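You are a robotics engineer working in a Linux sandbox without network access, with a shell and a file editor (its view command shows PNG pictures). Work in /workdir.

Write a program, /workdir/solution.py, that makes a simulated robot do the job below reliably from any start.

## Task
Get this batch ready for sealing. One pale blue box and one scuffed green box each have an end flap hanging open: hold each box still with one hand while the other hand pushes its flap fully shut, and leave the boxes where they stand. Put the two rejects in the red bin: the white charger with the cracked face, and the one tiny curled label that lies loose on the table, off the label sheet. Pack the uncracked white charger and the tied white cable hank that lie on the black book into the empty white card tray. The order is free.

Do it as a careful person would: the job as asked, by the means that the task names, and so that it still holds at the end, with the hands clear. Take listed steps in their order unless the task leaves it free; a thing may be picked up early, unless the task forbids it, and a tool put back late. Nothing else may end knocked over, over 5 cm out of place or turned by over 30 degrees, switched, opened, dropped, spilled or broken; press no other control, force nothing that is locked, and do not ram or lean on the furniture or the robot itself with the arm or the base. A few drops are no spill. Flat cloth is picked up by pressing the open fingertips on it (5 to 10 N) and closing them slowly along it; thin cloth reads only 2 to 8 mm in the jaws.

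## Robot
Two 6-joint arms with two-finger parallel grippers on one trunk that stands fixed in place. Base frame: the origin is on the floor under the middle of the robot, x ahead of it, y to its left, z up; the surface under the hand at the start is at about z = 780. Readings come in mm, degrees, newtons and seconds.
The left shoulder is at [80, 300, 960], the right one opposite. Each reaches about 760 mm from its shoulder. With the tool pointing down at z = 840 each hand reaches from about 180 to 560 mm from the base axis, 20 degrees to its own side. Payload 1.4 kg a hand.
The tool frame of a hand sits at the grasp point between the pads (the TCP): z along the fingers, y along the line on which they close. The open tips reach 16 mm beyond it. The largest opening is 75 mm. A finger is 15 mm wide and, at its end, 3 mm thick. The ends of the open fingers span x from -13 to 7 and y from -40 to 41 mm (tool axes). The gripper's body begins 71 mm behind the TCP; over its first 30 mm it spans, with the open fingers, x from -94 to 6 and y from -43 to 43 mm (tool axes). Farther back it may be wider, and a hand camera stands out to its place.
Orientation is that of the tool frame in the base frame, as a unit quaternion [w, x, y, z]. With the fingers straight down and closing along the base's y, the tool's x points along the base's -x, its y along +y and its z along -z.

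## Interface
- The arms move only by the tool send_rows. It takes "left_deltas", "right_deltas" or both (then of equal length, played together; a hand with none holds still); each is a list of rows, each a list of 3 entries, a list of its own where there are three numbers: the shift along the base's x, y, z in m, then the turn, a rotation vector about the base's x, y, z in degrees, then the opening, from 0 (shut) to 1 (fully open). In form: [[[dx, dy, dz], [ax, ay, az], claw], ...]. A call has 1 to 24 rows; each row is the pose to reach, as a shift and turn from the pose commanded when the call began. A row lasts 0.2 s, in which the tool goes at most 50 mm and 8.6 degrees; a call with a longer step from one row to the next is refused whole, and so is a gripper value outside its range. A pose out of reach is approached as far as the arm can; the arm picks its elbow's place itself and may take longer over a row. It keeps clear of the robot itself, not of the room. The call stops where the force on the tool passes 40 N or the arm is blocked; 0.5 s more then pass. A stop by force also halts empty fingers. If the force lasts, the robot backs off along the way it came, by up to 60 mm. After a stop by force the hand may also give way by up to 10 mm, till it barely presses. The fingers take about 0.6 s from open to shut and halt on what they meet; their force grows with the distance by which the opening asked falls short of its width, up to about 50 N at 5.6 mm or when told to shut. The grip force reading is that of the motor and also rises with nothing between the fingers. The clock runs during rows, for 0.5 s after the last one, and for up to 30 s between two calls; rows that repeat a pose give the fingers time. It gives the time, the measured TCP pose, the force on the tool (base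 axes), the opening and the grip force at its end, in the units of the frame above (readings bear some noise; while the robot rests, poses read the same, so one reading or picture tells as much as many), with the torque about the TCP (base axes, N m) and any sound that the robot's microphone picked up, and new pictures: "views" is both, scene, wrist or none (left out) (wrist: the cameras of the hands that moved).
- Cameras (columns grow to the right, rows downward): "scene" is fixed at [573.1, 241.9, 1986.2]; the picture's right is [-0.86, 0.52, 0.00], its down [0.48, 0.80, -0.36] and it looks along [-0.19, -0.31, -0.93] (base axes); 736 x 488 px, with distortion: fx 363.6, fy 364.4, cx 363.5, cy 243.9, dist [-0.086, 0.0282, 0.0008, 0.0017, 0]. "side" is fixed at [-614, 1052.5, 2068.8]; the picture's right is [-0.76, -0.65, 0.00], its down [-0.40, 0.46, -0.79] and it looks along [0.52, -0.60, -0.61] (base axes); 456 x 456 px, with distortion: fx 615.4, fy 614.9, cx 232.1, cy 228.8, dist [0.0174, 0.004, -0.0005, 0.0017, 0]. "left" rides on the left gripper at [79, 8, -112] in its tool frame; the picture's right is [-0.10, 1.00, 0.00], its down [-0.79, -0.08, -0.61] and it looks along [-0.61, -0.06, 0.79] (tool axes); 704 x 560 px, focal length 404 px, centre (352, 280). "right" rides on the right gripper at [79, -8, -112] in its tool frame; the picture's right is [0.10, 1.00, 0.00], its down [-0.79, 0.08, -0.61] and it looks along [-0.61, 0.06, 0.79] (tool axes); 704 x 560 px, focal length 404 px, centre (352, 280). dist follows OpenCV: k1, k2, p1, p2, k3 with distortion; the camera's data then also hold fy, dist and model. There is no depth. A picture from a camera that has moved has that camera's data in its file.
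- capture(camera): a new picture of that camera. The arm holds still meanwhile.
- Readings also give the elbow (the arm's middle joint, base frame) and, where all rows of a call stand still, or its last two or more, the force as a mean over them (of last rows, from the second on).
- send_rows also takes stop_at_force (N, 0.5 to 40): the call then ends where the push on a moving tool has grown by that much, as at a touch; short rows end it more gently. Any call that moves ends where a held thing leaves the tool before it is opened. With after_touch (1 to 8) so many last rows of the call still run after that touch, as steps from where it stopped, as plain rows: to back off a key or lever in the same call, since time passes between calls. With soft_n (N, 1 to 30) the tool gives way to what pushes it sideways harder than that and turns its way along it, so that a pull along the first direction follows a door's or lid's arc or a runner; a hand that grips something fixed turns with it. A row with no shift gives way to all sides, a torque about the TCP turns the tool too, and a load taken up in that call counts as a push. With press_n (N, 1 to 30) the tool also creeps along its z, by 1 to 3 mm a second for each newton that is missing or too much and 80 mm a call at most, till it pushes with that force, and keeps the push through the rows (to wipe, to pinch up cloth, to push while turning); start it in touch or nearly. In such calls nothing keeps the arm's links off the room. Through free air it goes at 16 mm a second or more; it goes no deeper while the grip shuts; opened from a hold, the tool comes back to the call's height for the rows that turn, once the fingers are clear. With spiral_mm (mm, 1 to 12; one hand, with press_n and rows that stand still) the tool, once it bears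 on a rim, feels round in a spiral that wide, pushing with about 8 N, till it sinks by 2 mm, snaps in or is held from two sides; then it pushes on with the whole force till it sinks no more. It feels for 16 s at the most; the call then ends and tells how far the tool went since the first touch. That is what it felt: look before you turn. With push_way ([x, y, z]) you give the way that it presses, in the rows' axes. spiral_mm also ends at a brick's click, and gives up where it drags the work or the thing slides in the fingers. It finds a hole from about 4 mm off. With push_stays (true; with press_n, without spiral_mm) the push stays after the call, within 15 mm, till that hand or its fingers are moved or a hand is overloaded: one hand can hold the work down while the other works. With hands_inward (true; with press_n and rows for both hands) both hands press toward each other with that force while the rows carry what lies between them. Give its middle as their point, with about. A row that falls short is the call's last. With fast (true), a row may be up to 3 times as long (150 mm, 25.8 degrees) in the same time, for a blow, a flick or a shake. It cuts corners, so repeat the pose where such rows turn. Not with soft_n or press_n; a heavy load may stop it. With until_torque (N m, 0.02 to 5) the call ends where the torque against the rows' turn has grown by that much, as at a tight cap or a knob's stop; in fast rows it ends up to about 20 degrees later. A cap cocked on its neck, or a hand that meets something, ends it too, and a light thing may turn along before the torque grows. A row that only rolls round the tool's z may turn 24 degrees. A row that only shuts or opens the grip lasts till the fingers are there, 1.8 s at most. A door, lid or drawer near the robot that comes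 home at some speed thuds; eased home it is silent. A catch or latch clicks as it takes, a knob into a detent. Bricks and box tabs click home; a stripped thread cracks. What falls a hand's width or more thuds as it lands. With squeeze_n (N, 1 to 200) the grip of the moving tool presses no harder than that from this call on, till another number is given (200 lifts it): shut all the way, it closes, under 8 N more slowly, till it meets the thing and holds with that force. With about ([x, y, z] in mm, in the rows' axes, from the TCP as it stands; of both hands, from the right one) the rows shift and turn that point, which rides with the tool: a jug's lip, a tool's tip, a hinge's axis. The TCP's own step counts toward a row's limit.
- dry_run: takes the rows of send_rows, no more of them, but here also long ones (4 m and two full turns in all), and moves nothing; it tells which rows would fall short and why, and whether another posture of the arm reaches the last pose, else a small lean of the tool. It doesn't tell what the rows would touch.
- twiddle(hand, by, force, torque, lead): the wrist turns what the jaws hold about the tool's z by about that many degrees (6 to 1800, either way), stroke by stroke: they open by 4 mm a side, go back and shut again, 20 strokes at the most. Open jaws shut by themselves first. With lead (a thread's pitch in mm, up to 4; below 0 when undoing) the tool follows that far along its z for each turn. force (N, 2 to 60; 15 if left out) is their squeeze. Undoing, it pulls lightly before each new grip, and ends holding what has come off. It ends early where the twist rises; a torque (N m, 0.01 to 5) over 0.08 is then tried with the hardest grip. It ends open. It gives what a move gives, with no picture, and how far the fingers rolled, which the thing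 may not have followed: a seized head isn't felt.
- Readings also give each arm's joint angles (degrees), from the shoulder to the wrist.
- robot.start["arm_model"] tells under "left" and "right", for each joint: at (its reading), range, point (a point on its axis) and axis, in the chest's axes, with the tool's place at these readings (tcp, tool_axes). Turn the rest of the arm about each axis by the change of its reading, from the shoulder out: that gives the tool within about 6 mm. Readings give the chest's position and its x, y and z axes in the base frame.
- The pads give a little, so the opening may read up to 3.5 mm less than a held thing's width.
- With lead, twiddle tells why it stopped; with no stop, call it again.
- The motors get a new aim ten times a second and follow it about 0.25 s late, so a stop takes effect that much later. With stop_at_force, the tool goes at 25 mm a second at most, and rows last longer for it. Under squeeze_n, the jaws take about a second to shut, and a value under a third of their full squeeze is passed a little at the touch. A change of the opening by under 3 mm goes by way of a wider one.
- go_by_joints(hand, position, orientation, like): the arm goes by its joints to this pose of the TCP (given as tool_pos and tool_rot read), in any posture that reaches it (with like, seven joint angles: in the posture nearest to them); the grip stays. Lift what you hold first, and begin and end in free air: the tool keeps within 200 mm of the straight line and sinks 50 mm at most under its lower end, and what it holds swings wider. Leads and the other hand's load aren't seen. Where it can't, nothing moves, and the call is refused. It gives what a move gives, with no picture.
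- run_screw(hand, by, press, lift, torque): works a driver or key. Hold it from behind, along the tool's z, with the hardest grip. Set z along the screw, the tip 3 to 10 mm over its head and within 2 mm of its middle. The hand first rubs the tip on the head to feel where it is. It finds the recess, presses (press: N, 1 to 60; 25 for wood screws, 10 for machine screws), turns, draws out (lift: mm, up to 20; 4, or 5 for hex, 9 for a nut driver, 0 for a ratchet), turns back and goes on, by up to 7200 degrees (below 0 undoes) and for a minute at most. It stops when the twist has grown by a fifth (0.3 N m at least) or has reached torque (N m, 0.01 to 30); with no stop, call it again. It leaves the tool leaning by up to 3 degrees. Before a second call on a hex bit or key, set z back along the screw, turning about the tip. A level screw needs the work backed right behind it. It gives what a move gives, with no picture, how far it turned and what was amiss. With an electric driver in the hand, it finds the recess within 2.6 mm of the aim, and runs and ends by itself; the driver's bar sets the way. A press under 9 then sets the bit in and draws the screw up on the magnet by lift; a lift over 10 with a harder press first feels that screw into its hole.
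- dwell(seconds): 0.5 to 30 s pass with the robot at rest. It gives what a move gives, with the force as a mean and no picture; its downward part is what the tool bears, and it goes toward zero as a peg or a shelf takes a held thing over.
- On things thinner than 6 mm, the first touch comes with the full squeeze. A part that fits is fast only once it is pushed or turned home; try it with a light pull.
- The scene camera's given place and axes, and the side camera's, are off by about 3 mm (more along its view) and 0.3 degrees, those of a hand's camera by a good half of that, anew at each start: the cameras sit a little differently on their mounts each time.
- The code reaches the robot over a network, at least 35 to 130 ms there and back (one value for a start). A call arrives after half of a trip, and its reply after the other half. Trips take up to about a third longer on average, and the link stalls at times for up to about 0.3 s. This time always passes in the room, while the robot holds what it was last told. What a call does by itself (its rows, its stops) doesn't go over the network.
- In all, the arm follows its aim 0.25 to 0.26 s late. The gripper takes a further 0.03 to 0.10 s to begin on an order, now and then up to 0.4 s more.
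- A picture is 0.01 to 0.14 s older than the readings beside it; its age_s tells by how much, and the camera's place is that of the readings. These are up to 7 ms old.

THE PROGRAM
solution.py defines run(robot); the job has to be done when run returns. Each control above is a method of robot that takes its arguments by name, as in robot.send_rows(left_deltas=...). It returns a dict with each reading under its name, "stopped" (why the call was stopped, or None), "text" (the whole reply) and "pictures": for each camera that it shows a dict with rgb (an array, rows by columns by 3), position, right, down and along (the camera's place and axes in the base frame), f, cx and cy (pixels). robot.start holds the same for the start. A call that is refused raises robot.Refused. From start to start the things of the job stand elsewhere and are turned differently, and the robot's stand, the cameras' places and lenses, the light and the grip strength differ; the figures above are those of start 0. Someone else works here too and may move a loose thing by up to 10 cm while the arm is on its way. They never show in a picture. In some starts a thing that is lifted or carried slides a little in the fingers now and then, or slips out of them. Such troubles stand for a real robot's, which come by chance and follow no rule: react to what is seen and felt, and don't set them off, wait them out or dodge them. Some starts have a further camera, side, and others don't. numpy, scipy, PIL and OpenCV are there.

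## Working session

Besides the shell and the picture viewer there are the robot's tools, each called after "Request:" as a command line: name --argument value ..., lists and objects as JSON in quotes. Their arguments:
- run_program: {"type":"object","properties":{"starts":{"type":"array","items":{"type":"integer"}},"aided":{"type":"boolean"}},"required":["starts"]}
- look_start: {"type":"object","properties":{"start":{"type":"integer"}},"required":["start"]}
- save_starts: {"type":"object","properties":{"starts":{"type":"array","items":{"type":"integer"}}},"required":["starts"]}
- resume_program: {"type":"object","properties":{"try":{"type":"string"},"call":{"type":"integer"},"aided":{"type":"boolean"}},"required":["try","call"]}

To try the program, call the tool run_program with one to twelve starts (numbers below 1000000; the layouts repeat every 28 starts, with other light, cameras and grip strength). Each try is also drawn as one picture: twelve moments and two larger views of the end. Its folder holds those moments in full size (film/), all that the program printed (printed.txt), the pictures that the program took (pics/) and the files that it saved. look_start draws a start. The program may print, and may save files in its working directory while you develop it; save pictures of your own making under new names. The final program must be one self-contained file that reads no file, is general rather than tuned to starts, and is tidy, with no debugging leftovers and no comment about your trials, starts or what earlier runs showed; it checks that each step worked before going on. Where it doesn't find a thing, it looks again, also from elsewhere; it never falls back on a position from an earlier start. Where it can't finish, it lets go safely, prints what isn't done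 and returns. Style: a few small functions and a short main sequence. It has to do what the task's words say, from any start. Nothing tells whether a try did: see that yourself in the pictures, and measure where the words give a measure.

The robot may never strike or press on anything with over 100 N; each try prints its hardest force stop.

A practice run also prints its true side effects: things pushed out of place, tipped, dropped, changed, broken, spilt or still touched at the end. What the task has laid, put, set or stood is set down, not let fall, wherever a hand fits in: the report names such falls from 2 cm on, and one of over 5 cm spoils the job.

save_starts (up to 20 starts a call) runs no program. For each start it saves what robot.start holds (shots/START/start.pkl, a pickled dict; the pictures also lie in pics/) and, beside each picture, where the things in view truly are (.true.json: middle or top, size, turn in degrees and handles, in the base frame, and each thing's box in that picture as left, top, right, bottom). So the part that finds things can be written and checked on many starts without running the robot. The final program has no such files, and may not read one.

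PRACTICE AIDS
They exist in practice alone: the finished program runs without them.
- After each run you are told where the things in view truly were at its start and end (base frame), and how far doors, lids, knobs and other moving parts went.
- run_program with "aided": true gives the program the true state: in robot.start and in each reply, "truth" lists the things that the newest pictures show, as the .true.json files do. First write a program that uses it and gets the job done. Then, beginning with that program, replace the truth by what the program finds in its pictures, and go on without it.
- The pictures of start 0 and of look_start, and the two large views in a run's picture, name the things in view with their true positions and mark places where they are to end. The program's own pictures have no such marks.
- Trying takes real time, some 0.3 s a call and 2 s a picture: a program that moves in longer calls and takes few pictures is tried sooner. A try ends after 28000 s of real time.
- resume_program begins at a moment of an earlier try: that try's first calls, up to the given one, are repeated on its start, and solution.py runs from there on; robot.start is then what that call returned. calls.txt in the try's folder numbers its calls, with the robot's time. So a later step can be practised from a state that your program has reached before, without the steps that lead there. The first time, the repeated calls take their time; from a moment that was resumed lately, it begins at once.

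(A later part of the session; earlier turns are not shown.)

```bash
cd /workdir; wc -l src/*.py dev/wrap.py; cat src/a_geo.py; cat src/b_vis.py
```

```text
  257 src/a_geo.py
  158 src/b_vis.py
  217 src/c_est.py
  284 src/d_plan.py
  107 src/e_arm.py
  119 src/f_find.py
  175 src/g_job.py
   87 dev/wrap.py
 1404 total
"""Shuts two box flaps, bins two rejects and packs a tray.

Lengths are in mm and angles in degrees. A pose is a pair (position, rotation matrix); a
thing's place is (x, y, yaw). Things are found by matching block models to the pictures, and
the same matches correct the arms' readings, so all plans are made in true poses.
"""
import copy
import itertools
from collections import namedtuple

import cv2
import numpy as np
from scipy.ndimage import gaussian_filter
from scipy.spatial import cKDTree
from scipy.spatial.transform import Rotation

TABLE = 780.
UP = np.array([0., 0., 1.])
SIDE = {'left': 1, 'right': -1}


class Trouble(Exception):
    """A step did not work; its job may be tried again."""


# ---------------------------------------------------------------- geometry

def rot(axes, *angles):
    """Rotation matrices for turns about successive, moving axes."""
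    angles = np.stack(np.broadcast_arrays(*angles), -1).astype(float)
    matrices = Rotation.from_euler(axes.upper(), angles.reshape(-1, len(axes)), degrees=True)
    return matrices.as_matrix().reshape(angles.shape[:-1] + (3, 3))


def turn(vector):
    return Rotation.from_rotvec(vector, degrees=True).as_matrix()


def inverse(axes):
    return np.swapaxes(axes, -1, -2)


def turn_between(a, b):
    return Rotation.from_matrix(b @ inverse(a)).as_rotvec(degrees=True)


def apply(matrices, vectors):
    return (matrices @ np.asarray(vectors, float)[..., None])[..., 0]


def wrap(angle, period=360):
    return (angle + period / 2) % period - period / 2


def norm(vectors):
    return np.linalg.norm(vectors, axis=-1)


def grid(*axes):
    return np.stack(np.meshgrid(*axes, indexing='ij'), -1).reshape(-1, len(axes)).astype(float)


def span(limit, step):
    count = int(limit / step + 1e-6)
    return np.arange(-count, count + 1) * float(step)


def azimuth(vector):
    return np.degrees(np.arctan2(vector[..., 1], vector[..., 0]))


# ---------------------------------------------------------------- the things, as blocks

# Tones are (brightness, blueness, redness). A colour gives weights under which it stands out
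# by about 1, its tone beside the table's, and how far that tone may stray.
WHITE = (.9, 1.5, 0), (.6, .21, -.05), (1.1, .2, .2)
BLACK = (-.5, 3.2, 0), (-.5, .23, -.06), (.7, .2, .2)
BLUE = (.25, 1.25, -1.9), (.6, .35, -.2), (1.5, .25, .15)
GREEN = (.2, -1.3, -1.5), (.3, -.42, -.26), (1.5, .35, .2)
RED = (0, 0, 1.3), (-.3, -.2, .8), (1.5, .5, .5)
PINK = (-.7, 0, 2.5), (0, .1, .25), (1.5, .4, .4)

Block = namedtuple('Block', 'centre half axes colour dip', defaults=[0])
Flap = namedtuple('Flap', 'hinge length sense colour tab')


def block(x, y, z, colour=None, hinge=(0, 0, 0), angle=0):
    """A block over the given ranges (one number: from -n to n), turned about a hinge along x."""
    low, high = np.array([(-r, r) if np.isscalar(r) else r for r in (x, y, z)], float).T
    axes = rot('x', angle)
    return Block(hinge + axes @ ((low + high) / 2), (high - low) / 2, axes, colour)


def label_half(sense, angle):
    def piece(x, y, colour):
        return block(x, sorted(sense * np.array(y)), 0, colour, (0, 0, 0), angle)
    return [piece(6, (0, 9), WHITE), piece(5, (7, 8), PINK),
            piece((-5, -4), (0, 8), PINK), piece((4, 5), (0, 8), PINK)]


CHARGER = [block(22.3, 25.3, (.7, 25.3), WHITE), block((-10.5, -8.5), (-44, -28), (12, 14), WHITE),
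           block((8.5, 10.5), (-44, -28), (12, 14), WHITE)]
SHAPES = {
    'blue box': [block(41.5, 66.5, (0, 61), BLUE)],
    'green box': [block(58.5, 75.5, (1.5, 35), GREEN), block(58.5, (-44.5, -4.5), (35, 35), WHITE)],
    'blue stack': [block(89, 67, (0, 122), BLUE)],
    'green stack': [block(58.5, 75.5, (0, 72), GREEN)],
    'book': [block(74.4, 105.2, (1.5, 12.6), BLACK)],
    'tray': [block(54.5, 61, (0, 27), WHITE)],
    'bin': [block(73, 115, (0, 125), RED)._replace(dip=60)],
    'charger': CHARGER,
    'cracked charger': CHARGER,
    'hank': [block(10.5, (-42, -6), (1, 15), WHITE), block(10.5, (6, 42), (1, 15), WHITE)],
    'label': label_half(1, 0) + label_half(-1, -64),
}
FLAPS = {'blue box': Flap((0, -66.5, 0), 60, 1, WHITE, 13),
         'green box': Flap((0, -75.5, 34.5), 33.7, -1, GREEN, 0)}
HANGING = 50.
SUPPORTS = {'book': 13, 'tray': 2, 'bin': 4}
# What the hands keep clear of, where that differs from what the cameras see.
SOLIDS = {
    'blue stack': [block(99, 77, (0, 125))],
    'green stack': [block(67, 84, (0, 76))],
    'book': [block(75, 105, (-20, 8))],
    'tray': [block(x, 67, (-20, 27)) for x in ((-60, -52), (52, 60))]
            + [block(60, y, (-20, 27)) for y in ((-67, -59), (59, 67))],
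    'bin': [block(x, 117, (-20, 125)) for x in ((-78, -68), (68, 78))]
           + [block(x, (-119, -108), (0, 125)) for x in ((-78, -56), (56, 78))]
           + [block(78, (99, 117), (-20, 125)), block(78, (-119, -107), (-20, 67))],
    'label': [],
}
ROOM = [block(2000, 2000, (0, TABLE - 5)), block((-100, 180), 430, (TABLE, 900))]


def shape(name, flap_angle=HANGING):
    if name not in FLAPS or flap_angle < 1:
        return SHAPES[name]
    hinge, length, sense, colour, tab = FLAPS[name]
    half, hung = SHAPES[name][0].half[0] - 1.5, (colour, hinge, sense * flap_angle)
    flap = [block(half, .3, sorted((0, sense * length)), *hung)]
    return SHAPES[name] + flap + [block(half - 2, (0, tab), (length, length), *hung)] * (tab > 0)


def size(name):
    """Half width, half length and height of a thing."""
    return np.max([abs(b.centre) + abs(b.axes) @ b.half for b in SHAPES[name]], 0)


def placed(blocks, place, base=TABLE):
    axes = rot('z', place[2])
    return [b._replace(centre=axes @ b.centre + (*place[:2], base), axes=axes @ b.axes) for b in blocks]


def distance(points, b):
    """Signed distance of points from a block."""
    over = abs((points - b.centre) @ b.axes) - b.half
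    return norm(np.maximum(over, 0)) + np.minimum(over.max(-1), 0)


def edges(b, spacing):
    """Short pieces of a block's edges: middle, half of the piece, and the two faces' normals."""
    pieces = []
    for k, s, t in itertools.product(range(3), (-1, 1), (-1, 1)):
        along, one, two = np.roll(np.eye(3), -k, 0) * [[1], [s], [t]]
        count = int(np.ceil(2 * b.half[k] / spacing)) if b.half[k] > 2 else 0
        for i in range(count):
            middle = (one + two + along * ((2 * i + 1) / count - 1)) * b.half
            middle[2] -= b.dip * ((k, s, t) == (0, -1, 1))
            pieces.append((middle, along * b.half / count, one, two))
    return np.array(pieces).transpose(1, 0, 2)


def hidden(points, eye, b):
    """Whether a block lies between the eye and each point."""
    start = (eye - b.centre) @ b.axes
    ray = (points - eye) @ b.axes + 1e-9
    cuts = (np.array([-1, 1])[:, None, None] * np.maximum(b.half - 1, .01) - start) / ray
    enter, leave = cuts.min(0).max(-1), cuts.max(0).min(-1)
    return (enter < leave) & (enter < .99) & (leave > 0)


# ---------------------------------------------------------------- the arms

DOWN = np.diag([-1., 1., -1.])
WRIST = np.array([-44.2, 0., -166.1])
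TIP = np.array([2., 0., 16.])
UPPER_ARM, FOREARM, NECK = 264., 252.2, 74.


def root(hand):
    return np.array([60., 300. * SIDE[hand], 960.])


def facing(heading, tilt=0, lean=0):
    """The tool's axes when it points down, is tilted toward a heading and leans along its jaws."""
    return rot('zxy', heading, lean, -np.asarray(tilt)) @ DOWN


def arm_coords(hand, position, axes):
    """The wrist's bearing, radius and height, then its pitch, yaw and roll."""
    wrist = position + axes @ WRIST - root(hand)
    bearing = azimuth(wrist)
    angles = Rotation.from_matrix(rot('z', -bearing) @ axes @ DOWN).as_euler('YXZ', degrees=True)
    return np.concatenate([np.stack([bearing, norm(wrist[..., :2]), wrist[..., 2]], -1),
                           angles * (-1, 1, 1)], -1)


def arm_pose(hand, coords):
    bearing, radius, height, pitch, yaw, roll = np.asarray(coords, float).T
    axes = rot('z', bearing) @ rot('yxz', -pitch, yaw, roll) @ DOWN
    wrist = apply(rot('z', bearing), np.stack([radius, 0 * radius, height], -1))
    return root(hand) + wrist - axes @ WRIST, axes


def arm_plane(coords):
    """Distance from shoulder to neck, and the slopes of upper arm and forearm from upright."""
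    pitch = np.radians(coords[..., 3])
    out, up = coords[..., 1] - 20 - NECK * np.sin(pitch), coords[..., 2] + NECK * np.cos(pitch)
    reach = np.hypot(out, up)
    bend = np.arccos(np.clip((reach ** 2 - UPPER_ARM ** 2 - FOREARM ** 2) / (2 * UPPER_ARM * FOREARM), -1, 1))
    upper = np.arctan2(out, up) - np.arctan2(FOREARM * np.sin(bend), UPPER_ARM + FOREARM * np.cos(bend))
    return reach, np.degrees(upper), np.degrees(upper + bend)


def slack(coords):
    """How far, in degrees or mm, the arm stays from its nearest limit."""
    reach, upper, fore = arm_plane(coords)
    return np.min([512 - reach, 150 - (fore - upper), 87 - abs(166.2 - coords[..., 3] - fore),
                   85 - abs(coords[..., 4]), 116 - abs(coords[..., 5]), 110 - abs(coords[..., 0])], 0)


def joint_lines(hand, position, axes):
    """A point on each joint's axis, and that axis, from the shoulder out."""
    coords = arm_coords(hand, position, axes)
    plane = rot('z', coords[..., 0])
    neck = plane @ rot('y', -coords[..., 3])
    shoulder, wrist = root(hand) + 20 * plane[..., 0], position + axes @ WRIST
    elbow = shoulder + UPPER_ARM * (plane @ rot('y', arm_plane(coords)[1]))[..., 2]
    return [(root(hand), UP), (shoulder, plane[..., 1]), (elbow, plane[..., 1]),
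            (wrist + NECK * neck[..., 2], plane[..., 1]), (wrist, neck[..., 0]), (wrist, axes[..., 2])]


def finger_sections(depths):
    """Rear edge, front edge and thickness of a finger at these depths along the tool's z."""
    return zip(depths, np.interp(depths, (-55, -25, 0, 16), (-95, -44, -18, -4)),
               np.full(len(depths), 6.), np.interp(depths, (-55, -25, -3, 16), (26, 15.5, 6.5, 3.3)))


def hand_hulls(width):
    """Corners of the convex parts of the hand that its own camera sees."""
    fingers = [np.array([(x, side * (width / 2 + y), z) for z, *xs, thick in finger_sections(depths)
                         for x in xs for y in (0, thick)])
               for depths in ((17, -10), (-10, -55)) for side in (-1, 1)]
    return fingers + [grid((-95, 6), (-width / 2 - 26, width / 2 + 26), (-55, -70)),
                      grid((-95, 7), (-46, 46), (-62, -100))]


# ---------------------------------------------------------------- pictures

class Picture:
    """A picture as (brightness, blueness, redness) with its camera's pose and lens."""

    def __init__(self, data):
        self.position = np.array(data['position'], float)
        self.axes = np.array([data[k] for k in ('right', 'down', 'along')], float).T
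        self.focal = np.array([data['f'], data.get('fy', data['f'])])
        self.centre = np.array([data['cx'], data['cy']])
        self.dist = data.get('dist', np.zeros(5))
        red, green, blue = np.log(data['rgb'].astype(np.float32) + 10).transpose(2, 0, 1)
        tones = np.dstack([(red + green + blue) / 3, blue - (red + green) / 2, red - green])
        self.tones = cv2.GaussianBlur(tones, (0, 0), .6)

    def project(self, points):
        seen = (points - self.position) @ self.axes
        depth = np.maximum(seen[..., 2], 1e-3)
        x, y = np.clip(seen[..., 0] / depth, -2, 2), np.clip(seen[..., 1] / depth, -2, 2)
        k1, k2, p1, p2, k3 = self.dist
        r = x * x + y * y
        gain = 1 + r * (k1 + r * (k2 + r * k3)) + 2 * (p1 * y + p2 * x)
        return self.centre + self.focal * np.stack([x * gain + p2 * r, y * gain + p1 * r], -1)

    def sample(self, pixels):
        """Tones at these pixels; nan where the picture shows nothing."""
        flat = pixels.reshape(-1, 2).astype(np.float32) - .5
        sheet = np.resize(flat, (len(flat) // 2048 + 1, 2048, 2))
        tones = cv2.remap(self.tones, sheet, None, cv2.INTER_LINEAR, borderValue=(np.nan,) * 3)
        return tones.reshape(-1, 3)[:len(flat)].reshape(pixels.shape[:-1] + (3,))

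    def at(self, points):
        return self.sample(self.project(points))

    def blank(self, points, margin):
        """Blanks out the part of the picture that these points cover."""
        hull = cv2.convexHull(self.project(points).astype(np.int32))
        mask = cv2.fillConvexPoly(np.zeros(self.tones.shape[:2], np.uint8), hull, 1)
        self.tones[cv2.polylines(mask, [hull], True, 1, 2 * margin) > 0] = np.nan

    def pixel_size(self, point):
        return norm(point - self.position) / self.focal[0]


def table_tone(pictures):
    """The tone that bare table has in these pictures of one camera."""
    points = grid(np.arange(300, 900, 8), span(450, 8), [TABLE])
    tones = np.concatenate([picture.at(points) for picture in pictures])
    tones = tones[np.isfinite(tones[:, 0])]
    return np.median(tones[tones[:, 1] < np.percentile(tones[:, 1], 60)], 0)


def match(tones, colour):
    return np.exp(-(((tones - colour[..., 1, :]) / colour[..., 2, :]) ** 2).sum(-1))


def probes(blocks, gap):
    """Pairs of points just inside and outside the blocks' free edges, with normals and colour."""
    found = []
    for b in blocks:
        middle, piece, one, two = edges(b, np.sqrt(blocks[0].half[:2].max()) * 2)
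        keep = abs(piece @ b.axes[2]) < .99 * norm(piece)
        for other in blocks:
            if not np.allclose(other.axes, b.axes):
                keep &= distance(middle @ b.axes.T + b.centre, other) > other.half[0] / 20
        inner = middle - (one + two) * np.minimum(gap, b.half)
        outer = middle + (one + two) * gap
        turned = np.stack([inner, outer, one, two], 1) @ b.axes.T + np.outer((1, 1, 0, 0), b.centre)
        found.append(np.concatenate([turned, np.tile(b.colour, (len(middle), 1, 1))], 1)[keep])
    return np.concatenate(found)


def likeness(picture, pairs, places, base):
    """How well, up to 1, the outline of a thing shows at each of these places."""
    (inner, outer, one, two), colour = pairs[:, :4].transpose(1, 0, 2), pairs[:, 4:]
    axes = rot('z', places[:, 2])
    origin = np.c_[places[:, :2], np.broadcast_to(base, len(places))][:, None]
    sight = (picture.position - origin) @ axes - (inner + outer) / 2
    outline = ((sight * one).sum(-1) > 0) != ((sight * two).sum(-1) > 0)
    inside, outside = (picture.at(p @ axes.transpose(0, 2, 1) + origin) for p in (inner, outer))
    shows = np.tanh(2.5 * ((inside - outside) * colour[:, 0]).sum(-1)) * (.4 + .6 * match(inside, colour))
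    return (np.nan_to_num(shows, nan=.15) * outline).sum(1) / outline.sum(1)


def climb(score, seeds, steps, rounds=3):
    """Moves each seed to its best neighbour a few times; gives seeds and scores, best first."""
    moves = grid(*[(0, -1, 1)] * len(steps)) * steps
    for _ in range(rounds):
        tried = seeds[:, None] + moves
        scores = score(tried.reshape(-1, len(steps))).reshape(len(seeds), -1)
        seeds = tried[np.arange(len(seeds)), scores.argmax(1)]
    order = np.argsort(-scores.max(1))
    return seeds[order], scores.max(1)[order]


def spots(picture, name, area, base, step):
    """The likeliest middles of a thing in an area (x0, x1, y0, y1): where its colour stands out."""
    xs, ys = np.arange(area[0], area[1] + 1, step), np.arange(area[2], area[3] + 1, step)
    points = grid(xs, ys, [0])
    points[:, 2] = base(points) + size(name)[2] / 2
    colour, tones = np.array(SHAPES[name][0].colour), picture.at(points)
    tone = (tones @ colour[0] * match(tones, colour)).reshape(len(xs), len(ys))
    shown = np.isfinite(tone)

    def blurred(width):
        weight = gaussian_filter(shown.astype(float), width / step)
        return gaussian_filter(np.nan_to_num(tone), width / step) / np.maximum(weight, .05)

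    width = np.sqrt(size(name)[:2].prod())
    return points[np.argsort((blurred(1.5 * width) - blurred(.5 * width)).ravel()), :2]


def anywhere(points):
    return np.ones(len(points), bool)


def locate(picture, name, area, base, flap_angle=HANGING, allowed=anywhere):
    """The best place for a thing in an area, and its likeness there."""
    blocks, radius = shape(name, flap_angle), norm(size(name)[:2])
    finest = picture.pixel_size(np.array([np.mean(area[:2]), np.mean(area[2:]), TABLE]))
    gap = max(np.sqrt(size(name)[:2].min()) * .9, finest)

    def score(places):
        return likeness(picture, pairs, places, base(places))

    middles = spots(picture, name, area, base, gap)
    middles = middles[allowed(middles)][:600]
    yaws = np.arange(-180, 180, np.degrees(1.5 * gap / radius))
    places = np.c_[np.repeat(middles, len(yaws), 0), np.tile(yaws, len(middles))]
    if not len(places):
        return np.zeros(3), 0
    pairs = probes(blocks, gap)
    scores = np.concatenate([score(part) for part in np.array_split(places, len(places) // 2000 + 1)])
    seeds = places[np.argsort(-scores)[:300]]
    for count, part in ((100, .6), (30, .35), (8, .2), (1, .1)):
        pairs = probes(blocks, max(gap * part, finest))
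        seeds, scores = climb(score, seeds, np.array([1, 1, np.degrees(1 / radius)]) * gap * part * .7)
        distinct = np.sort(np.unique((seeds / (gap, gap, 30)).round(), axis=0, return_index=True)[1])
        seeds, scores = seeds[distinct[:count]], scores[distinct[:count]]
    return seeds[0], scores[0]


def specks(picture, area):
    """Small pale spots on bare table, the clearest first."""
    points = grid(np.arange(area[0], area[1], 2), np.arange(area[2], area[3], 2), [TABLE + 2])
    pale = np.nan_to_num(picture.at(points) @ (1, 1, 1))
    points, pale = points[pale > .1], pale[pale > .1]
    for offset in apply(rot('z', np.arange(0, 360, 30)), (16, 0, 0)):
        around = np.nan_to_num(picture.at(points + offset), nan=1)
        keep = (pale - around @ (1, 1, 1) > .15) & (norm(around[:, 1:]) < .13)
        points, pale = points[keep], pale[keep]
    found = []
    for point in points[np.argsort(-pale), :2]:
        if all(norm(point - other) > 20 for other in found):
            found.append(point)
    return found
```

```bash
cd /workdir; cat src/c_est.py; cat src/d_plan.py
```

```text
# ---------------------------------------------------------------- what is known

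LANDMARKS = ('blue box', 'green box', 'book', 'tray', 'bin')
# Spread of an arm's errors: joint offsets, shift and tilt of its base, then a turn and a shift
# that hold only near the present pose.
ARM_SPREAD = (2, 2, 2, 2.5, 2.5, 3.5, 8, 8, 6, .5, .5, .3, .3, .3, 1.2, 1.2, 1.2)
SCENE_SPREAD = (.3, .3, .3, 3, 3, 5)
# Edges of an open finger, with y counted from its pad.
FINGER_EDGES = np.array([[(5.1, 3.5, 15), (5.1, 5.9, 2.3)], [(5.1, 6.5, -2.7), (4.1, 11.7, -16.7)],
                         [(4.1, 15.4, -24.7), (4.1, 21.2, -38.7)], [(-5.9, .5, 16.3), (-15.9, .3, 4.3)],
                         [(-18.9, .5, 1.3), (-35.9, 1.8, -15.7)]])
RACK_EDGES = np.array([[(4.1, -30, -62.4), (4.1, -20, -62.4)], [(4.1, -35.1, -66.7), (4.1, -35.2, -71.7)]])


def outline(name):
    """Five points on each short piece of a thing's edges."""
    middle, piece = np.concatenate([edges(b, 20)[:2] + [[b.centre], [0 * UP]] for b in SHAPES[name]], 1)
    distinct = np.unique((middle / 3).round(), axis=0, return_index=True)[1]
    return np.linspace(middle - .8 * piece, middle + .8 * piece, 5, axis=1)[distinct]


OUTLINES = {name: outline(name) for name in LANDMARKS}


def corrected(hand, pose, error):
    """The true pose of a hand that reads this pose."""
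    position, axes = pose
    lines = [(root(hand), np.r_[error[9:11], 0])]
    lines += [(point, axis * angle) for (point, axis), angle in zip(joint_lines(hand, *pose), error)]
    for point, vector in reversed(lines):
        spin = turn(vector)
        position, axes = point + apply(spin, position - point), spin @ axes
    return position + error[6:9] + error[14:17], turn(error[11:14]) @ axes


def across(pixels):
    """Unit normals, in the picture, of pieces of edge."""
    along = pixels[..., -1, :] - pixels[..., 0, :]
    return (along[..., ::-1] * (-1, 1) / (norm(along)[..., None] + 1e-9))[..., None, :]


def edge_strength(picture, pixels, gap):
    normal = across(pixels) * gap
    step = (picture.sample(pixels + normal) - picture.sample(pixels - normal)).mean(-2)
    return norm(step * (1, 2, 2))


def mount_shift(hand, picture):
    """How far a hand's camera sits from its given place, by a picture of its open fingers."""
    side = SIDE[hand]
    ends = np.concatenate([(FINGER_EDGES + (0, 37.5, 0)) * (1, s, 1) for s in (-1, 1)]
                          + [(RACK_EDGES + (0, 37.5, 0)) * (1, side, 1)])
    points = np.linspace(ends[:, 0], ends[:, 1], 6, axis=1)

    def score(shifts):
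        strength = edge_strength(picture, picture.project(points - shifts[:, None, None]), gap)
        return np.nan_to_num(strength / (strength + .3)).sum(1) - .004 * norm(shifts) ** 2

    seeds = grid(*[span(4, 2)] * 3)
    for step, gap, count in ((1, 4, 20), (.4, 2, 5), (.15, 1.2, 1)):
        seeds = climb(score, seeds, np.full(3, step))[0][:count]
    return seeds[0]


class World:
    """The places of things and the errors of arms and scene camera, in one Kalman filter."""

    def __init__(self):
        spreads = {'left': ARM_SPREAD, 'right': ARM_SPREAD, 'scene': SCENE_SPREAD,
                   **dict.fromkeys(LANDMARKS, (12, 12, 4))}
        ends = np.cumsum([len(s) for s in spreads.values()])
        self.slot = {name: np.arange(end - len(s), end) for (name, s), end in zip(spreads.items(), ends)}
        self.spread = np.concatenate(list(spreads.values()))
        self.state, self.cov = np.zeros(ends[-1]), np.diag(self.spread ** 2)
        self.places, self.bases = {}, {}
        self.flaps = dict.fromkeys(FLAPS, HANGING)

    def forget(self, index, keep=0.):
        """Lets entries of the state lose part or all of their certainty."""
        self.cov[index] *= keep
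        self.cov[:, index] *= keep
        self.cov[index, index] += (1 - keep ** 2) * self.spread[index] ** 2

    def arm_moved(self, hand, before, after):
        way = norm(after[0] - before[0]) / 200 + norm(turn_between(before[1], after[1])) / 50
        self.state[self.slot[hand][11:]] *= np.exp(-way)
        self.forget(self.slot[hand][11:], np.exp(-way))

    def put(self, name, place, base=TABLE):
        self.places[name], self.bases[name] = np.array(place), base
        if name in LANDMARKS:
            self.state[self.slot[name]] = place
            self.forget(self.slot[name])

    def point(self, name, local=(0, 0, 0)):
        """A point of a thing, given in its own axes."""
        x, y, yaw = self.places[name]
        return np.asarray(local) @ rot('z', yaw).T + (x, y, self.bases[name])

    def blocks(self, name):
        return placed(shape(name, self.flaps.get(name, 0)), self.places[name], self.bases[name])

    def covers(self, name, points, margin=0):
        """Whether points lie over a thing's footprint."""
        if name not in self.places:
            return np.zeros(len(points), bool)
        local = np.c_[points[:, :2] - self.places[name][:2], points[:, 0] * 0] @ rot('z', self.places[name][2])
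        return (abs(local[:, :2]) < size(name)[:2] + margin).all(1)

    def holds(self, container, name):
        return name in self.places and self.covers(container, self.places[name][None])[0]

    def support(self, points):
        """The height of what a small thing would lie on at these points."""
        return TABLE + sum(rise * self.covers(name, points) for name, rise in SUPPORTS.items())

    def obstacles(self):
        """Blocks to stay clear of. What the fingertips may come down on is set a little lower."""
        found = ROOM
        for name, place in self.places.items():
            blocks = SOLIDS.get(name, shape(name, self.flaps.get(name, 0)))
            found = found + placed(blocks, place, self.bases[name])
        return found

    def true_pose(self, hand, reading):
        return corrected(hand, reading, self.state[self.slot[hand]])

    def reading(self, hand, pose):
        """What a hand reads in a true pose."""
        position, axes = pose
        for _ in range(3):
            reached = self.true_pose(hand, (position, axes))
            position, axes = position + pose[0] - reached[0], pose[1] @ inverse(reached[1]) @ axes
        return position, axes

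    def visible_edges(self, picture):
        """For each landmark, the pieces of edge that the picture should show."""
        everything = [b for name in self.places for b in self.blocks(name)]
        pieces = {}
        for name in (n for n in LANDMARKS if n in self.places):
            points = self.point(name, OUTLINES[name])
            pixels = picture.project(points)
            shown = np.isfinite(picture.sample(pixels)).all((1, 2)) & (norm(pixels[:, 0] - pixels[:, 4]) > 3)
            shown &= (points[:, 2] - picture.position) @ picture.axes[:, 2] > 30
            shown &= ~np.any([hidden(points[:, 2], picture.position, b) for b in everything], 0)
            pieces[name] = OUTLINES[name][shown]
        return pieces

    def observe(self, picture, camera, aim):
        """Matches the landmarks' edges in a picture. aim gives its camera's pose for an error."""
        def pixels(state):
            picture.position, picture.axes = aim(state[self.slot[camera]])
            points = [np.zeros((0, 5, 3))]
            for name, local in pieces.items():
                x, y, yaw = state[self.slot[name]]
                points.append(local @ rot('z', yaw).T + (x, y, TABLE))
            return picture.project(np.concatenate(points))

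        def slopes(state):
            result, here = np.zeros((len(pixels(state)), 2, len(state))), pixels(state)[:, 2]
            for i in np.concatenate([self.slot[name] for name in (camera,) + LANDMARKS]):
                result[..., i] = (pixels(state + 1e-3 * (np.arange(len(state)) == i))[:, 2] - here) / 1e-3
            return result

        state, share = self.state, 0
        for stage in range(3):
            picture.position, picture.axes = aim(state[self.slot[camera]])
            pieces = self.visible_edges(picture)
            if len(pixels(state)) < 8:
                break
            slope = slopes(state)
            if stage == 0:
                spread = np.median(np.sqrt(np.einsum('nij,jk,nik->n', slope, self.cov, slope)))
                if spread > 6:
                    state = state + rough_fit(picture, pixels(state), slope, self.cov, spread)
                continue
            for reach in ((min(2 * spread + 3, 10), 5), (4, 3))[stage - 1]:
                state, cov, share = self.fine_fit(picture, pixels(state), slope, state, reach)
        if share > .4:
            self.state, self.cov = state, cov
            self.places.update({n: state[self.slot[n]] for n in LANDMARKS if n in self.places})
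        picture.position, picture.axes = aim(self.state[self.slot[camera]])
        return share > .4

    def fine_fit(self, picture, pixels, slope, state, reach):
        """One robust filter step toward the strongest edges within reach; also the share that fits."""
        offsets, normal = span(reach, .25), across(pixels)
        strength = np.nan_to_num(edge_strength(picture, pixels + offsets[:, None, None, None] * normal, 1))
        best = (strength * np.exp(-.5 * (offsets[:, None] / reach) ** 2)).argmax(0)
        trust = strength.max(0) ** 2 / (strength.max(0) ** 2 + .02)
        slope = (normal @ slope)[:, 0]
        wanted = offsets[best] + slope @ (state - self.state)
        for _ in range(4):
            miss = wanted - slope @ (state - self.state)
            weight = .5 * trust / (1 + (3 * miss / reach) ** 2)
            cov = np.linalg.inv(np.linalg.inv(self.cov) + slope.T @ (slope * weight[:, None]))
            state = self.state + cov @ slope.T @ (weight * wanted)
        return state, (cov + cov.T) / 2, np.mean((abs(miss) < 1.5) & (trust > .3))


def rough_fit(picture, pixels, slope, cov, spread):
    """The change of state, among random ones, that lays the most pieces on edges."""
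    scale = np.linalg.cholesky(cov)
    modes = scale @ np.linalg.svd(slope.reshape(-1, len(cov)) @ scale, full_matrices=False)[2][:6].T
    rng = np.random.default_rng(0)
    draws = rng.normal(size=(12000, 6)) * 1.3
    for gap in (8, 5, 3):
        scores = []
        for part in np.array_split(draws, len(draws) // 1000):
            shifts = np.einsum('nij,dj->dni', slope @ modes, part)[:, :, None]
            strength = edge_strength(picture, pixels[:, ::4] + shifts, gap)
            scores.append(np.nan_to_num(strength / (strength + .3), nan=.25).sum(1) - .15 * norm(part) ** 2)
        best = draws[np.argsort(-np.concatenate(scores))[:40]]
        draws = np.r_[best, np.repeat(best, 100, 0) + rng.normal(size=(4000, 6)) * min(gap / spread, .5)]
    return modes @ best[0]


# ---------------------------------------------------------------- planning

# A plan holds poses from high above down to the goal, and the opening to come down with.
Plan = namedtuple('Plan', 'poses width cost')
# A held thing: its name, and its origin and axes in the tool frame.
Load = namedtuple('Load', 'name origin axes')
PAD = np.array([-1., 0., 6.])
GRIP_WIDTH = {'charger': 46, 'cracked charger': 46, 'hank': 18, 'label': 0}


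def corners(name):
    return np.concatenate([grid(*[np.linspace(-h, h, 2 + int(h / 12)) for h in b.half]) @ b.axes.T + b.centre
                           for b in SHAPES[name] if b.colour is not PINK])


def hand_balls(width, load=None):
    """The hand, and what it holds, as centres and radii in the tool frame."""
    fingers = [(x, side * (width / 2 + y), z, 0)
               for z, rear, front, thick in finger_sections((16, 9, 1, -8, -17, -26, -36, -46, -55))
               for x in np.linspace(rear, front, 2 + int((front - rear) / 24))
               for side in (-1, 1) for y in (0, thick)]
    balls = np.concatenate([
        fingers, grid(np.linspace(-91, 2, 7), np.linspace(-1, 1, 7) * (width / 2 + 22), [-62], [6]),
        grid(np.linspace(-87, -2, 6), span(38, 19), (-76, -94), [9]),
        grid([-44], [0], (-115, -145, -175), [34]), grid((5, 25, 45, 65), [0], [-117], [11]),
        [(84, 0, -119, 19)]])
    balls[:, 3] += .03 * (16 - balls[:, 2])
    if load:
        held = corners(load.name) @ load.axes.T + load.origin
        balls = np.r_[balls, np.c_[held, np.zeros(len(held))]]
    return balls[:, :3], balls[:, 3]


def body_balls(hand, positions, axes, balls):
    """The hand's balls at these poses, with wrist and forearm."""
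    (_, _), (_, _), (elbow, _), (neck, _), (wrist, ahead), _ = joint_lines(hand, positions, axes)
    arm = np.stack([wrist + 75 * ahead, wrist + 35 * ahead, *np.linspace(neck, elbow, 6)], 1)
    return (np.concatenate([balls[0] @ inverse(axes) + positions[:, None], arm], 1),
            np.r_[balls[1], np.full(8, 42.)])


def clearance(hand, positions, axes, balls, obstacles, other=None):
    """The room, up to 30 mm, that the arm has at each pose, also from the other arm's balls."""
    centres, radii = body_balls(hand, positions, axes, balls)
    room = np.full(centres.shape[:2], 30.) + radii
    for b in obstacles:
        near = (centres[..., 2] < b.centre[2] + abs(b.axes[2]) @ b.half + room)
        room[near] = np.minimum(room[near], distance(centres[near], b))
    if other is not None:
        gaps, index = cKDTree(other[0]).query(centres, distance_upper_bound=130)
        room = np.minimum(room, gaps - np.r_[other[1], 0][index] - 15)
    return (room - radii).min(1)


def within_reach(hand, coords):
    """The same arm coordinates, drawn in as far as the arm's length asks."""
    coords, pitch = np.array(coords), np.radians(coords[..., 3])
    level = np.sqrt(np.maximum(496 ** 2 - (coords[..., 2] + NECK * np.cos(pitch)) ** 2, 0))
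    coords[..., 1] = np.minimum(coords[..., 1], level + 20 + NECK * np.sin(pitch))
    return coords


def stops(top):
    """Heights over a goal at which to stop on the way down past a top or a rim."""
    return max(95, top + 40), top + 15, *np.linspace(top + 3, 0, 3 + int(top / 50))


def way_in(hand, positions, axes, heights, upright):
    """Poses at these heights over goals: straight above them up to a height, then drawn back."""
    back = axes[..., 2] * (1, 1, 0)
    poses = []
    for height in heights:
        pose = positions + height * UP - back * max(height - upright, 0), axes
        poses.append(arm_pose(hand, within_reach(hand, arm_coords(hand, *pose))) if height > upright else pose)
    return poses


def choose(world, hand, stages, cost, room):
    """The cheapest way through the stages, counting the arm's limits and tight room.

    stages(index) gives poses, the goal last, and room(index) the clearance, for some candidates.
    """
    index = np.arange(len(cost))
    index = index[np.isfinite(cost) & (slack(arm_coords(hand, *stages(index)[-1])) > -20)]
    best, lowest = None, np.inf
    if len(index):
        goal = stages(index)[-1]
        spare = slack(arm_coords(hand, *world.reading(hand, goal)))
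        cost = (cost[index] + 12 * np.exp(-spare / 6))[spare > 0]
        index, cost = index[spare > 0][np.argsort(cost)], np.sort(cost)
    for first in range(0, min(len(index), 6000), 100):
        batch = index[first:first + 100]
        if cost[first] > lowest:
            break
        spare = np.min([slack(arm_coords(hand, *world.reading(hand, pose))) for pose in stages(batch)], 0)
        free = room(batch)
        total = np.where((free > 0) & (spare > 0), cost[first:first + 100] + 30 * np.exp(-free / 3), np.inf)
        if total.min() < lowest:
            best, lowest = batch[total.argmin()], total.min()
    if best is None:
        raise Trouble('the %s hand has no way there' % hand)
    return best, lowest


def plan_descent(arm, positions, axes, cost, width, heights, upright, obstacles=None, other=None):
    """The best of these goals to come down to from above."""
    world, balls = arm.world, hand_balls(width, arm.load)
    obstacles = world.obstacles() if obstacles is None else obstacles

    def stages(index):
        return way_in(arm.hand, positions[index], axes[index], heights, upright)

    def room(index):
        return np.min([clearance(arm.hand, *pose, balls, obstacles, other) for pose in stages(index)], 0)

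    cost = cost + .03 * norm(turn_between(arm.pose[1], axes))
    best, cost = choose(world, arm.hand, stages, cost, room)
    return Plan([(p[0], a[0]) for p, a in stages([best])], width, cost)


def plan_view(arm, target, twist=0, tilt=10, away=110):
    """A pose from which the hand's camera looks down on a point."""
    bearing = azimuth(target - root(arm.hand))
    twists, tilts, aways = grid(span(80, 10), np.arange(0, 51, 5), np.arange(70, 260, 15)).T
    axes = facing(bearing + twists, tilts)
    positions = target - axes[..., 2] * aways[:, None]
    cost = .1 * abs(twists - twist) + .15 * abs(tilts - tilt) + .05 * abs(aways - away)
    tall = [b._replace(half=b.half + 25) for b in arm.world.obstacles()]
    return plan_descent(arm, positions, axes, cost, 75, (0,), 0, tall).poses[0]


def plan_grasp(arm, name, tilt_wanted):
    """A grasp from above, across the thing's width, or across the label's curl."""
    world, flat = arm.world, name == 'label'
    flips, tilts, leans = grid((0, 180), np.arange(-20, 56, 5), span(16, 4)).T
    axes = facing(world.places[name][2] + flips + 90 * (not flat), tilts, leans)
    middle = world.point(name, (0, -1.5, 0) if flat else (0, 0, size(name)[2] / 2))
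    positions = middle - axes @ (TIP if flat else PAD)
    cost = .25 * abs(tilts - tilt_wanted) + (1 + flat) * .7 * abs(leans)
    plans = []
    for gap, price in ((20, 0), (12, 5)):
        width = GRIP_WIDTH[name] + gap
        tips = grid((-4, 6), (-width / 2 - 2, width / 2 + 2), [16]) @ inverse(axes) + positions[:, None]
        lift = np.maximum(world.bases[name] + (1 if flat else 3) - tips[..., 2].min(1), 0)
        try:
            plans.append(plan_descent(arm, positions + lift[:, None] * UP, axes, cost + price, width,
                                      stops(size(name)[2]), 42))
        except Trouble as trouble:
            failure = trouble
    if not plans:
        raise failure
    return min(plans, key=lambda plan: plan.cost)


def tray_spots(world, name):
    """Headings in the tray's axes, points for the thing's middle, and what each costs."""
    first = not any(world.holds('tray', other) for other in GRIP_WIDTH)
    quarter, skew, along, aside = grid((0, 90, 180, 270), span(12, 6), span(8, 8), span(39, 3)).T
    points = apply(rot('z', quarter), np.c_[along, aside, 0 * aside])
    wall = np.where(quarter % 180, *size('tray')[:2]) - GRIP_WIDTH[name] / 2 - 18
    cost = .2 * abs(skew) + .1 * abs(along) + first * (.8 * abs(abs(aside) - wall) - .8 * wall)
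    return quarter + skew, points, np.where(abs(aside) > 5, cost, np.inf)


def bin_spots():
    """Headings in the bin's axes, points for the gripper's middle, and what each costs."""
    quarter, skew, x, y, drop = grid((0, 90, 180, 270), span(20, 10), span(10, 10), span(60, 15), (0, 14, 34)).T
    return quarter + skew, np.c_[x, y, drop], .1 * abs(skew) + .1 * abs(x) + .03 * abs(y) + 2 * drop


def plan_set_down(arm, container):
    """A pose that sets the held thing on the floor of the tray or the bin."""
    world, load, deep = arm.world, arm.load, container == 'bin'
    headings, points, costs = bin_spots() if deep else tray_spots(world, load.name)
    slants = grid(np.arange(-10, 41, 10), span(16, 16)) if deep else grid(np.arange(0, 56, 5), span(30, 10))
    spot, slant = grid(np.flatnonzero(np.isfinite(costs)), np.arange(len(slants))).astype(int).T
    axes = facing(world.places[container][2] + headings[spot], *slants[slant].T)
    width = GRIP_WIDTH[load.name] + (16 if load.name == 'label' else 7)
    held = corners(load.name) @ load.axes.T + load.origin
    middle = (held.min(0) + held.max(0)) / 2
    positions = world.point(container, points[spot]) - axes @ ((-44, 0, -45) if deep else middle)
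    tips = grid((-4, 6), (-width / 2 - 3, width / 2 + 3), [17.5])
    lowest = (axes[:, 2] @ np.r_[held, tips].T).min(1)
    positions[:, 2] = TABLE + SUPPORTS[container] + points[spot, 2] - lowest
    fall = axes[:, 2] @ middle - lowest - size(load.name)[2] / 2
    cost = costs[spot] + fall * (.5 if deep else 1.2) + .1 * abs(slants[slant, 1])
    return plan_descent(arm, positions, axes, cost, width, stops(size(container)[2]), 85 if deep else 42)


def tilt_for(world, hand, container):
    """About the least tilt of the tool with which the hand reaches into a container."""
    tilts = np.arange(0, 51, 5)
    target = world.point(container, (0, 0, 20))
    axes = facing(azimuth(target - root(hand)), tilts)
    short = slack(arm_coords(hand, target - axes @ PAD, axes)) < 25
    return 0 if container == 'bin' else min(5 * short.sum(), 45)


def flap_track(name, angles):
    """Where, in a box's axes, a fingertip bears on the flap as it stands at these angles."""
    hinge, length, sense = FLAPS[name][:3]
    radius, below = (length, 12) if sense > 0 else (length - 8, 0)
    return hinge + apply(rot('x', sense * np.asarray(angles)), (0, 0, sense * radius)) - below * UP


def plan_push(arm, name):
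    """A way for the shut fingers to go tip first along the flap's arc, from above to shut."""
    world, balls = arm.world, hand_balls(0)
    inward = rot('z', world.places[name][2])[:, 1]
    twists, tilts, leans, aside = grid(span(90, 10), np.arange(0, 56, 5), span(40, 10), span(15, 15)).T
    axes = facing(azimuth(inward) + twists, tilts, leans)
    fingers = balls[0][balls[1] < 1.3]
    forward = inward @ axes @ fingers.T
    lead = forward[:, fingers[:, 2] > 15].max(1) - forward[:, fingers[:, 2] < -5].max(1)
    offset = aside[:, None] * np.cross(inward, UP) - axes @ TIP - 3 * inward
    track = world.point(name, flap_track(name, np.linspace(HANGING + 18, 0, 9)))
    start = track[0] - 8 * inward
    obstacles = [b for b in world.obstacles() if not any(
        np.allclose(b.centre, part.centre) for part in world.blocks(name)[1:])]

    def stages(index):
        return (way_in(arm.hand, start + offset[index], axes[index], (70, 0), 0)
                + [(point + offset[index], axes[index]) for point in track])

    def room(index):
        poses = stages(index)
        poses = [poses[0], poses[1], poses[6], (poses[-1][0] - 7 * inward, poses[-1][1])]
        return np.min([clearance(arm.hand, *pose, balls, obstacles) for pose in poses], 0)

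    cost = 3 * np.maximum(3 - lead, 0) + .03 * abs(twists) + .08 * abs(leans) + .1 * abs(aside) + .05 * tilts
    best, cost = choose(world, arm.hand, stages, cost + .03 * norm(turn_between(arm.pose[1], axes)), room)
    return Plan([(p[0], a[0]) for p, a in stages([best])], 0, cost)


def swept(hand, plan):
    """The balls that an arm fills along a plan."""
    poses = plan.poses[:2] + plan.poses[2::4]
    centres, radii = body_balls(hand, *map(np.array, zip(*poses)), hand_balls(plan.width))
    return centres.reshape(-1, 3), np.tile(radii, len(poses))


def plan_hold(arm, name, other):
    """A pose with both fingertips on a box's top, clear of the other arm."""
    half_x, half_y, top = size(name)
    headings, tilts, x, y = grid(np.arange(0, 360, 15), np.arange(0, 51, 5), span(half_x - 24, 17),
                                 span(half_y - 24, 14)).T
    axes = facing(headings, tilts)
    positions = arm.world.point(name, np.c_[x, y, np.full(len(x), top + 7)]) - axes @ (5, 0, 16)
    return plan_descent(arm, positions, axes, .1 * tilts + .1 * abs(x) + .03 * abs(y), 24, (65, 0), 0,
                        other=other)


def plan_route(arm, goal, width, other):
    """The lowest way over everything from the present pose to a goal, in steps of one row."""
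    hand, balls, obstacles = arm.hand, hand_balls(width, arm.load), arm.world.obstacles()
    ends = np.array([arm_coords(hand, *arm.pose), arm_coords(hand, *goal)])
    best, widest = None, -np.inf
    for level in (None, 0, 40, 80, 130, 190):
        over = ends.copy()
        if level is not None:
            over[:, 2] = max(ends[:, 2].min() + level, min(ends[:, 2].max(), 150))
            over[:, 2] = np.maximum(over[:, 2], ends[:, 2])
            over = within_reach(hand, over)
        turns = [ends[0], *over, ends[1]]
        coords = np.concatenate([rows_between(hand, a, b) for a, b in zip(turns, turns[1:])])
        positions, axes = arm_pose(hand, coords)
        away = np.minimum(norm(positions - arm.pose[0]), norm(positions - goal[0]))
        room = (clearance(hand, positions, axes, balls, obstacles, other) - np.minimum(away / 4 - 4, 22)).min()
        room = min(room, slack(coords).min() - min(slack(ends).min(), 4) + 3)
        if room > widest:
            best, widest = (positions, axes), room
        if room > 0:
            break
    if widest < -12:
        raise Trouble('the %s hand finds no free way' % hand)
    return best


def rows_between(hand, a, b):
    positions, axes = arm_pose(hand, np.linspace(a, b, 41))
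    steps = max(norm(np.diff(positions, axis=0)).max() / 32, norm(turn_between(axes[:-1], axes[1:])).max() / 6.5)
    return np.linspace(a, b, int(np.ceil(40 * steps - 1e-6)) + 1)[1:]
```

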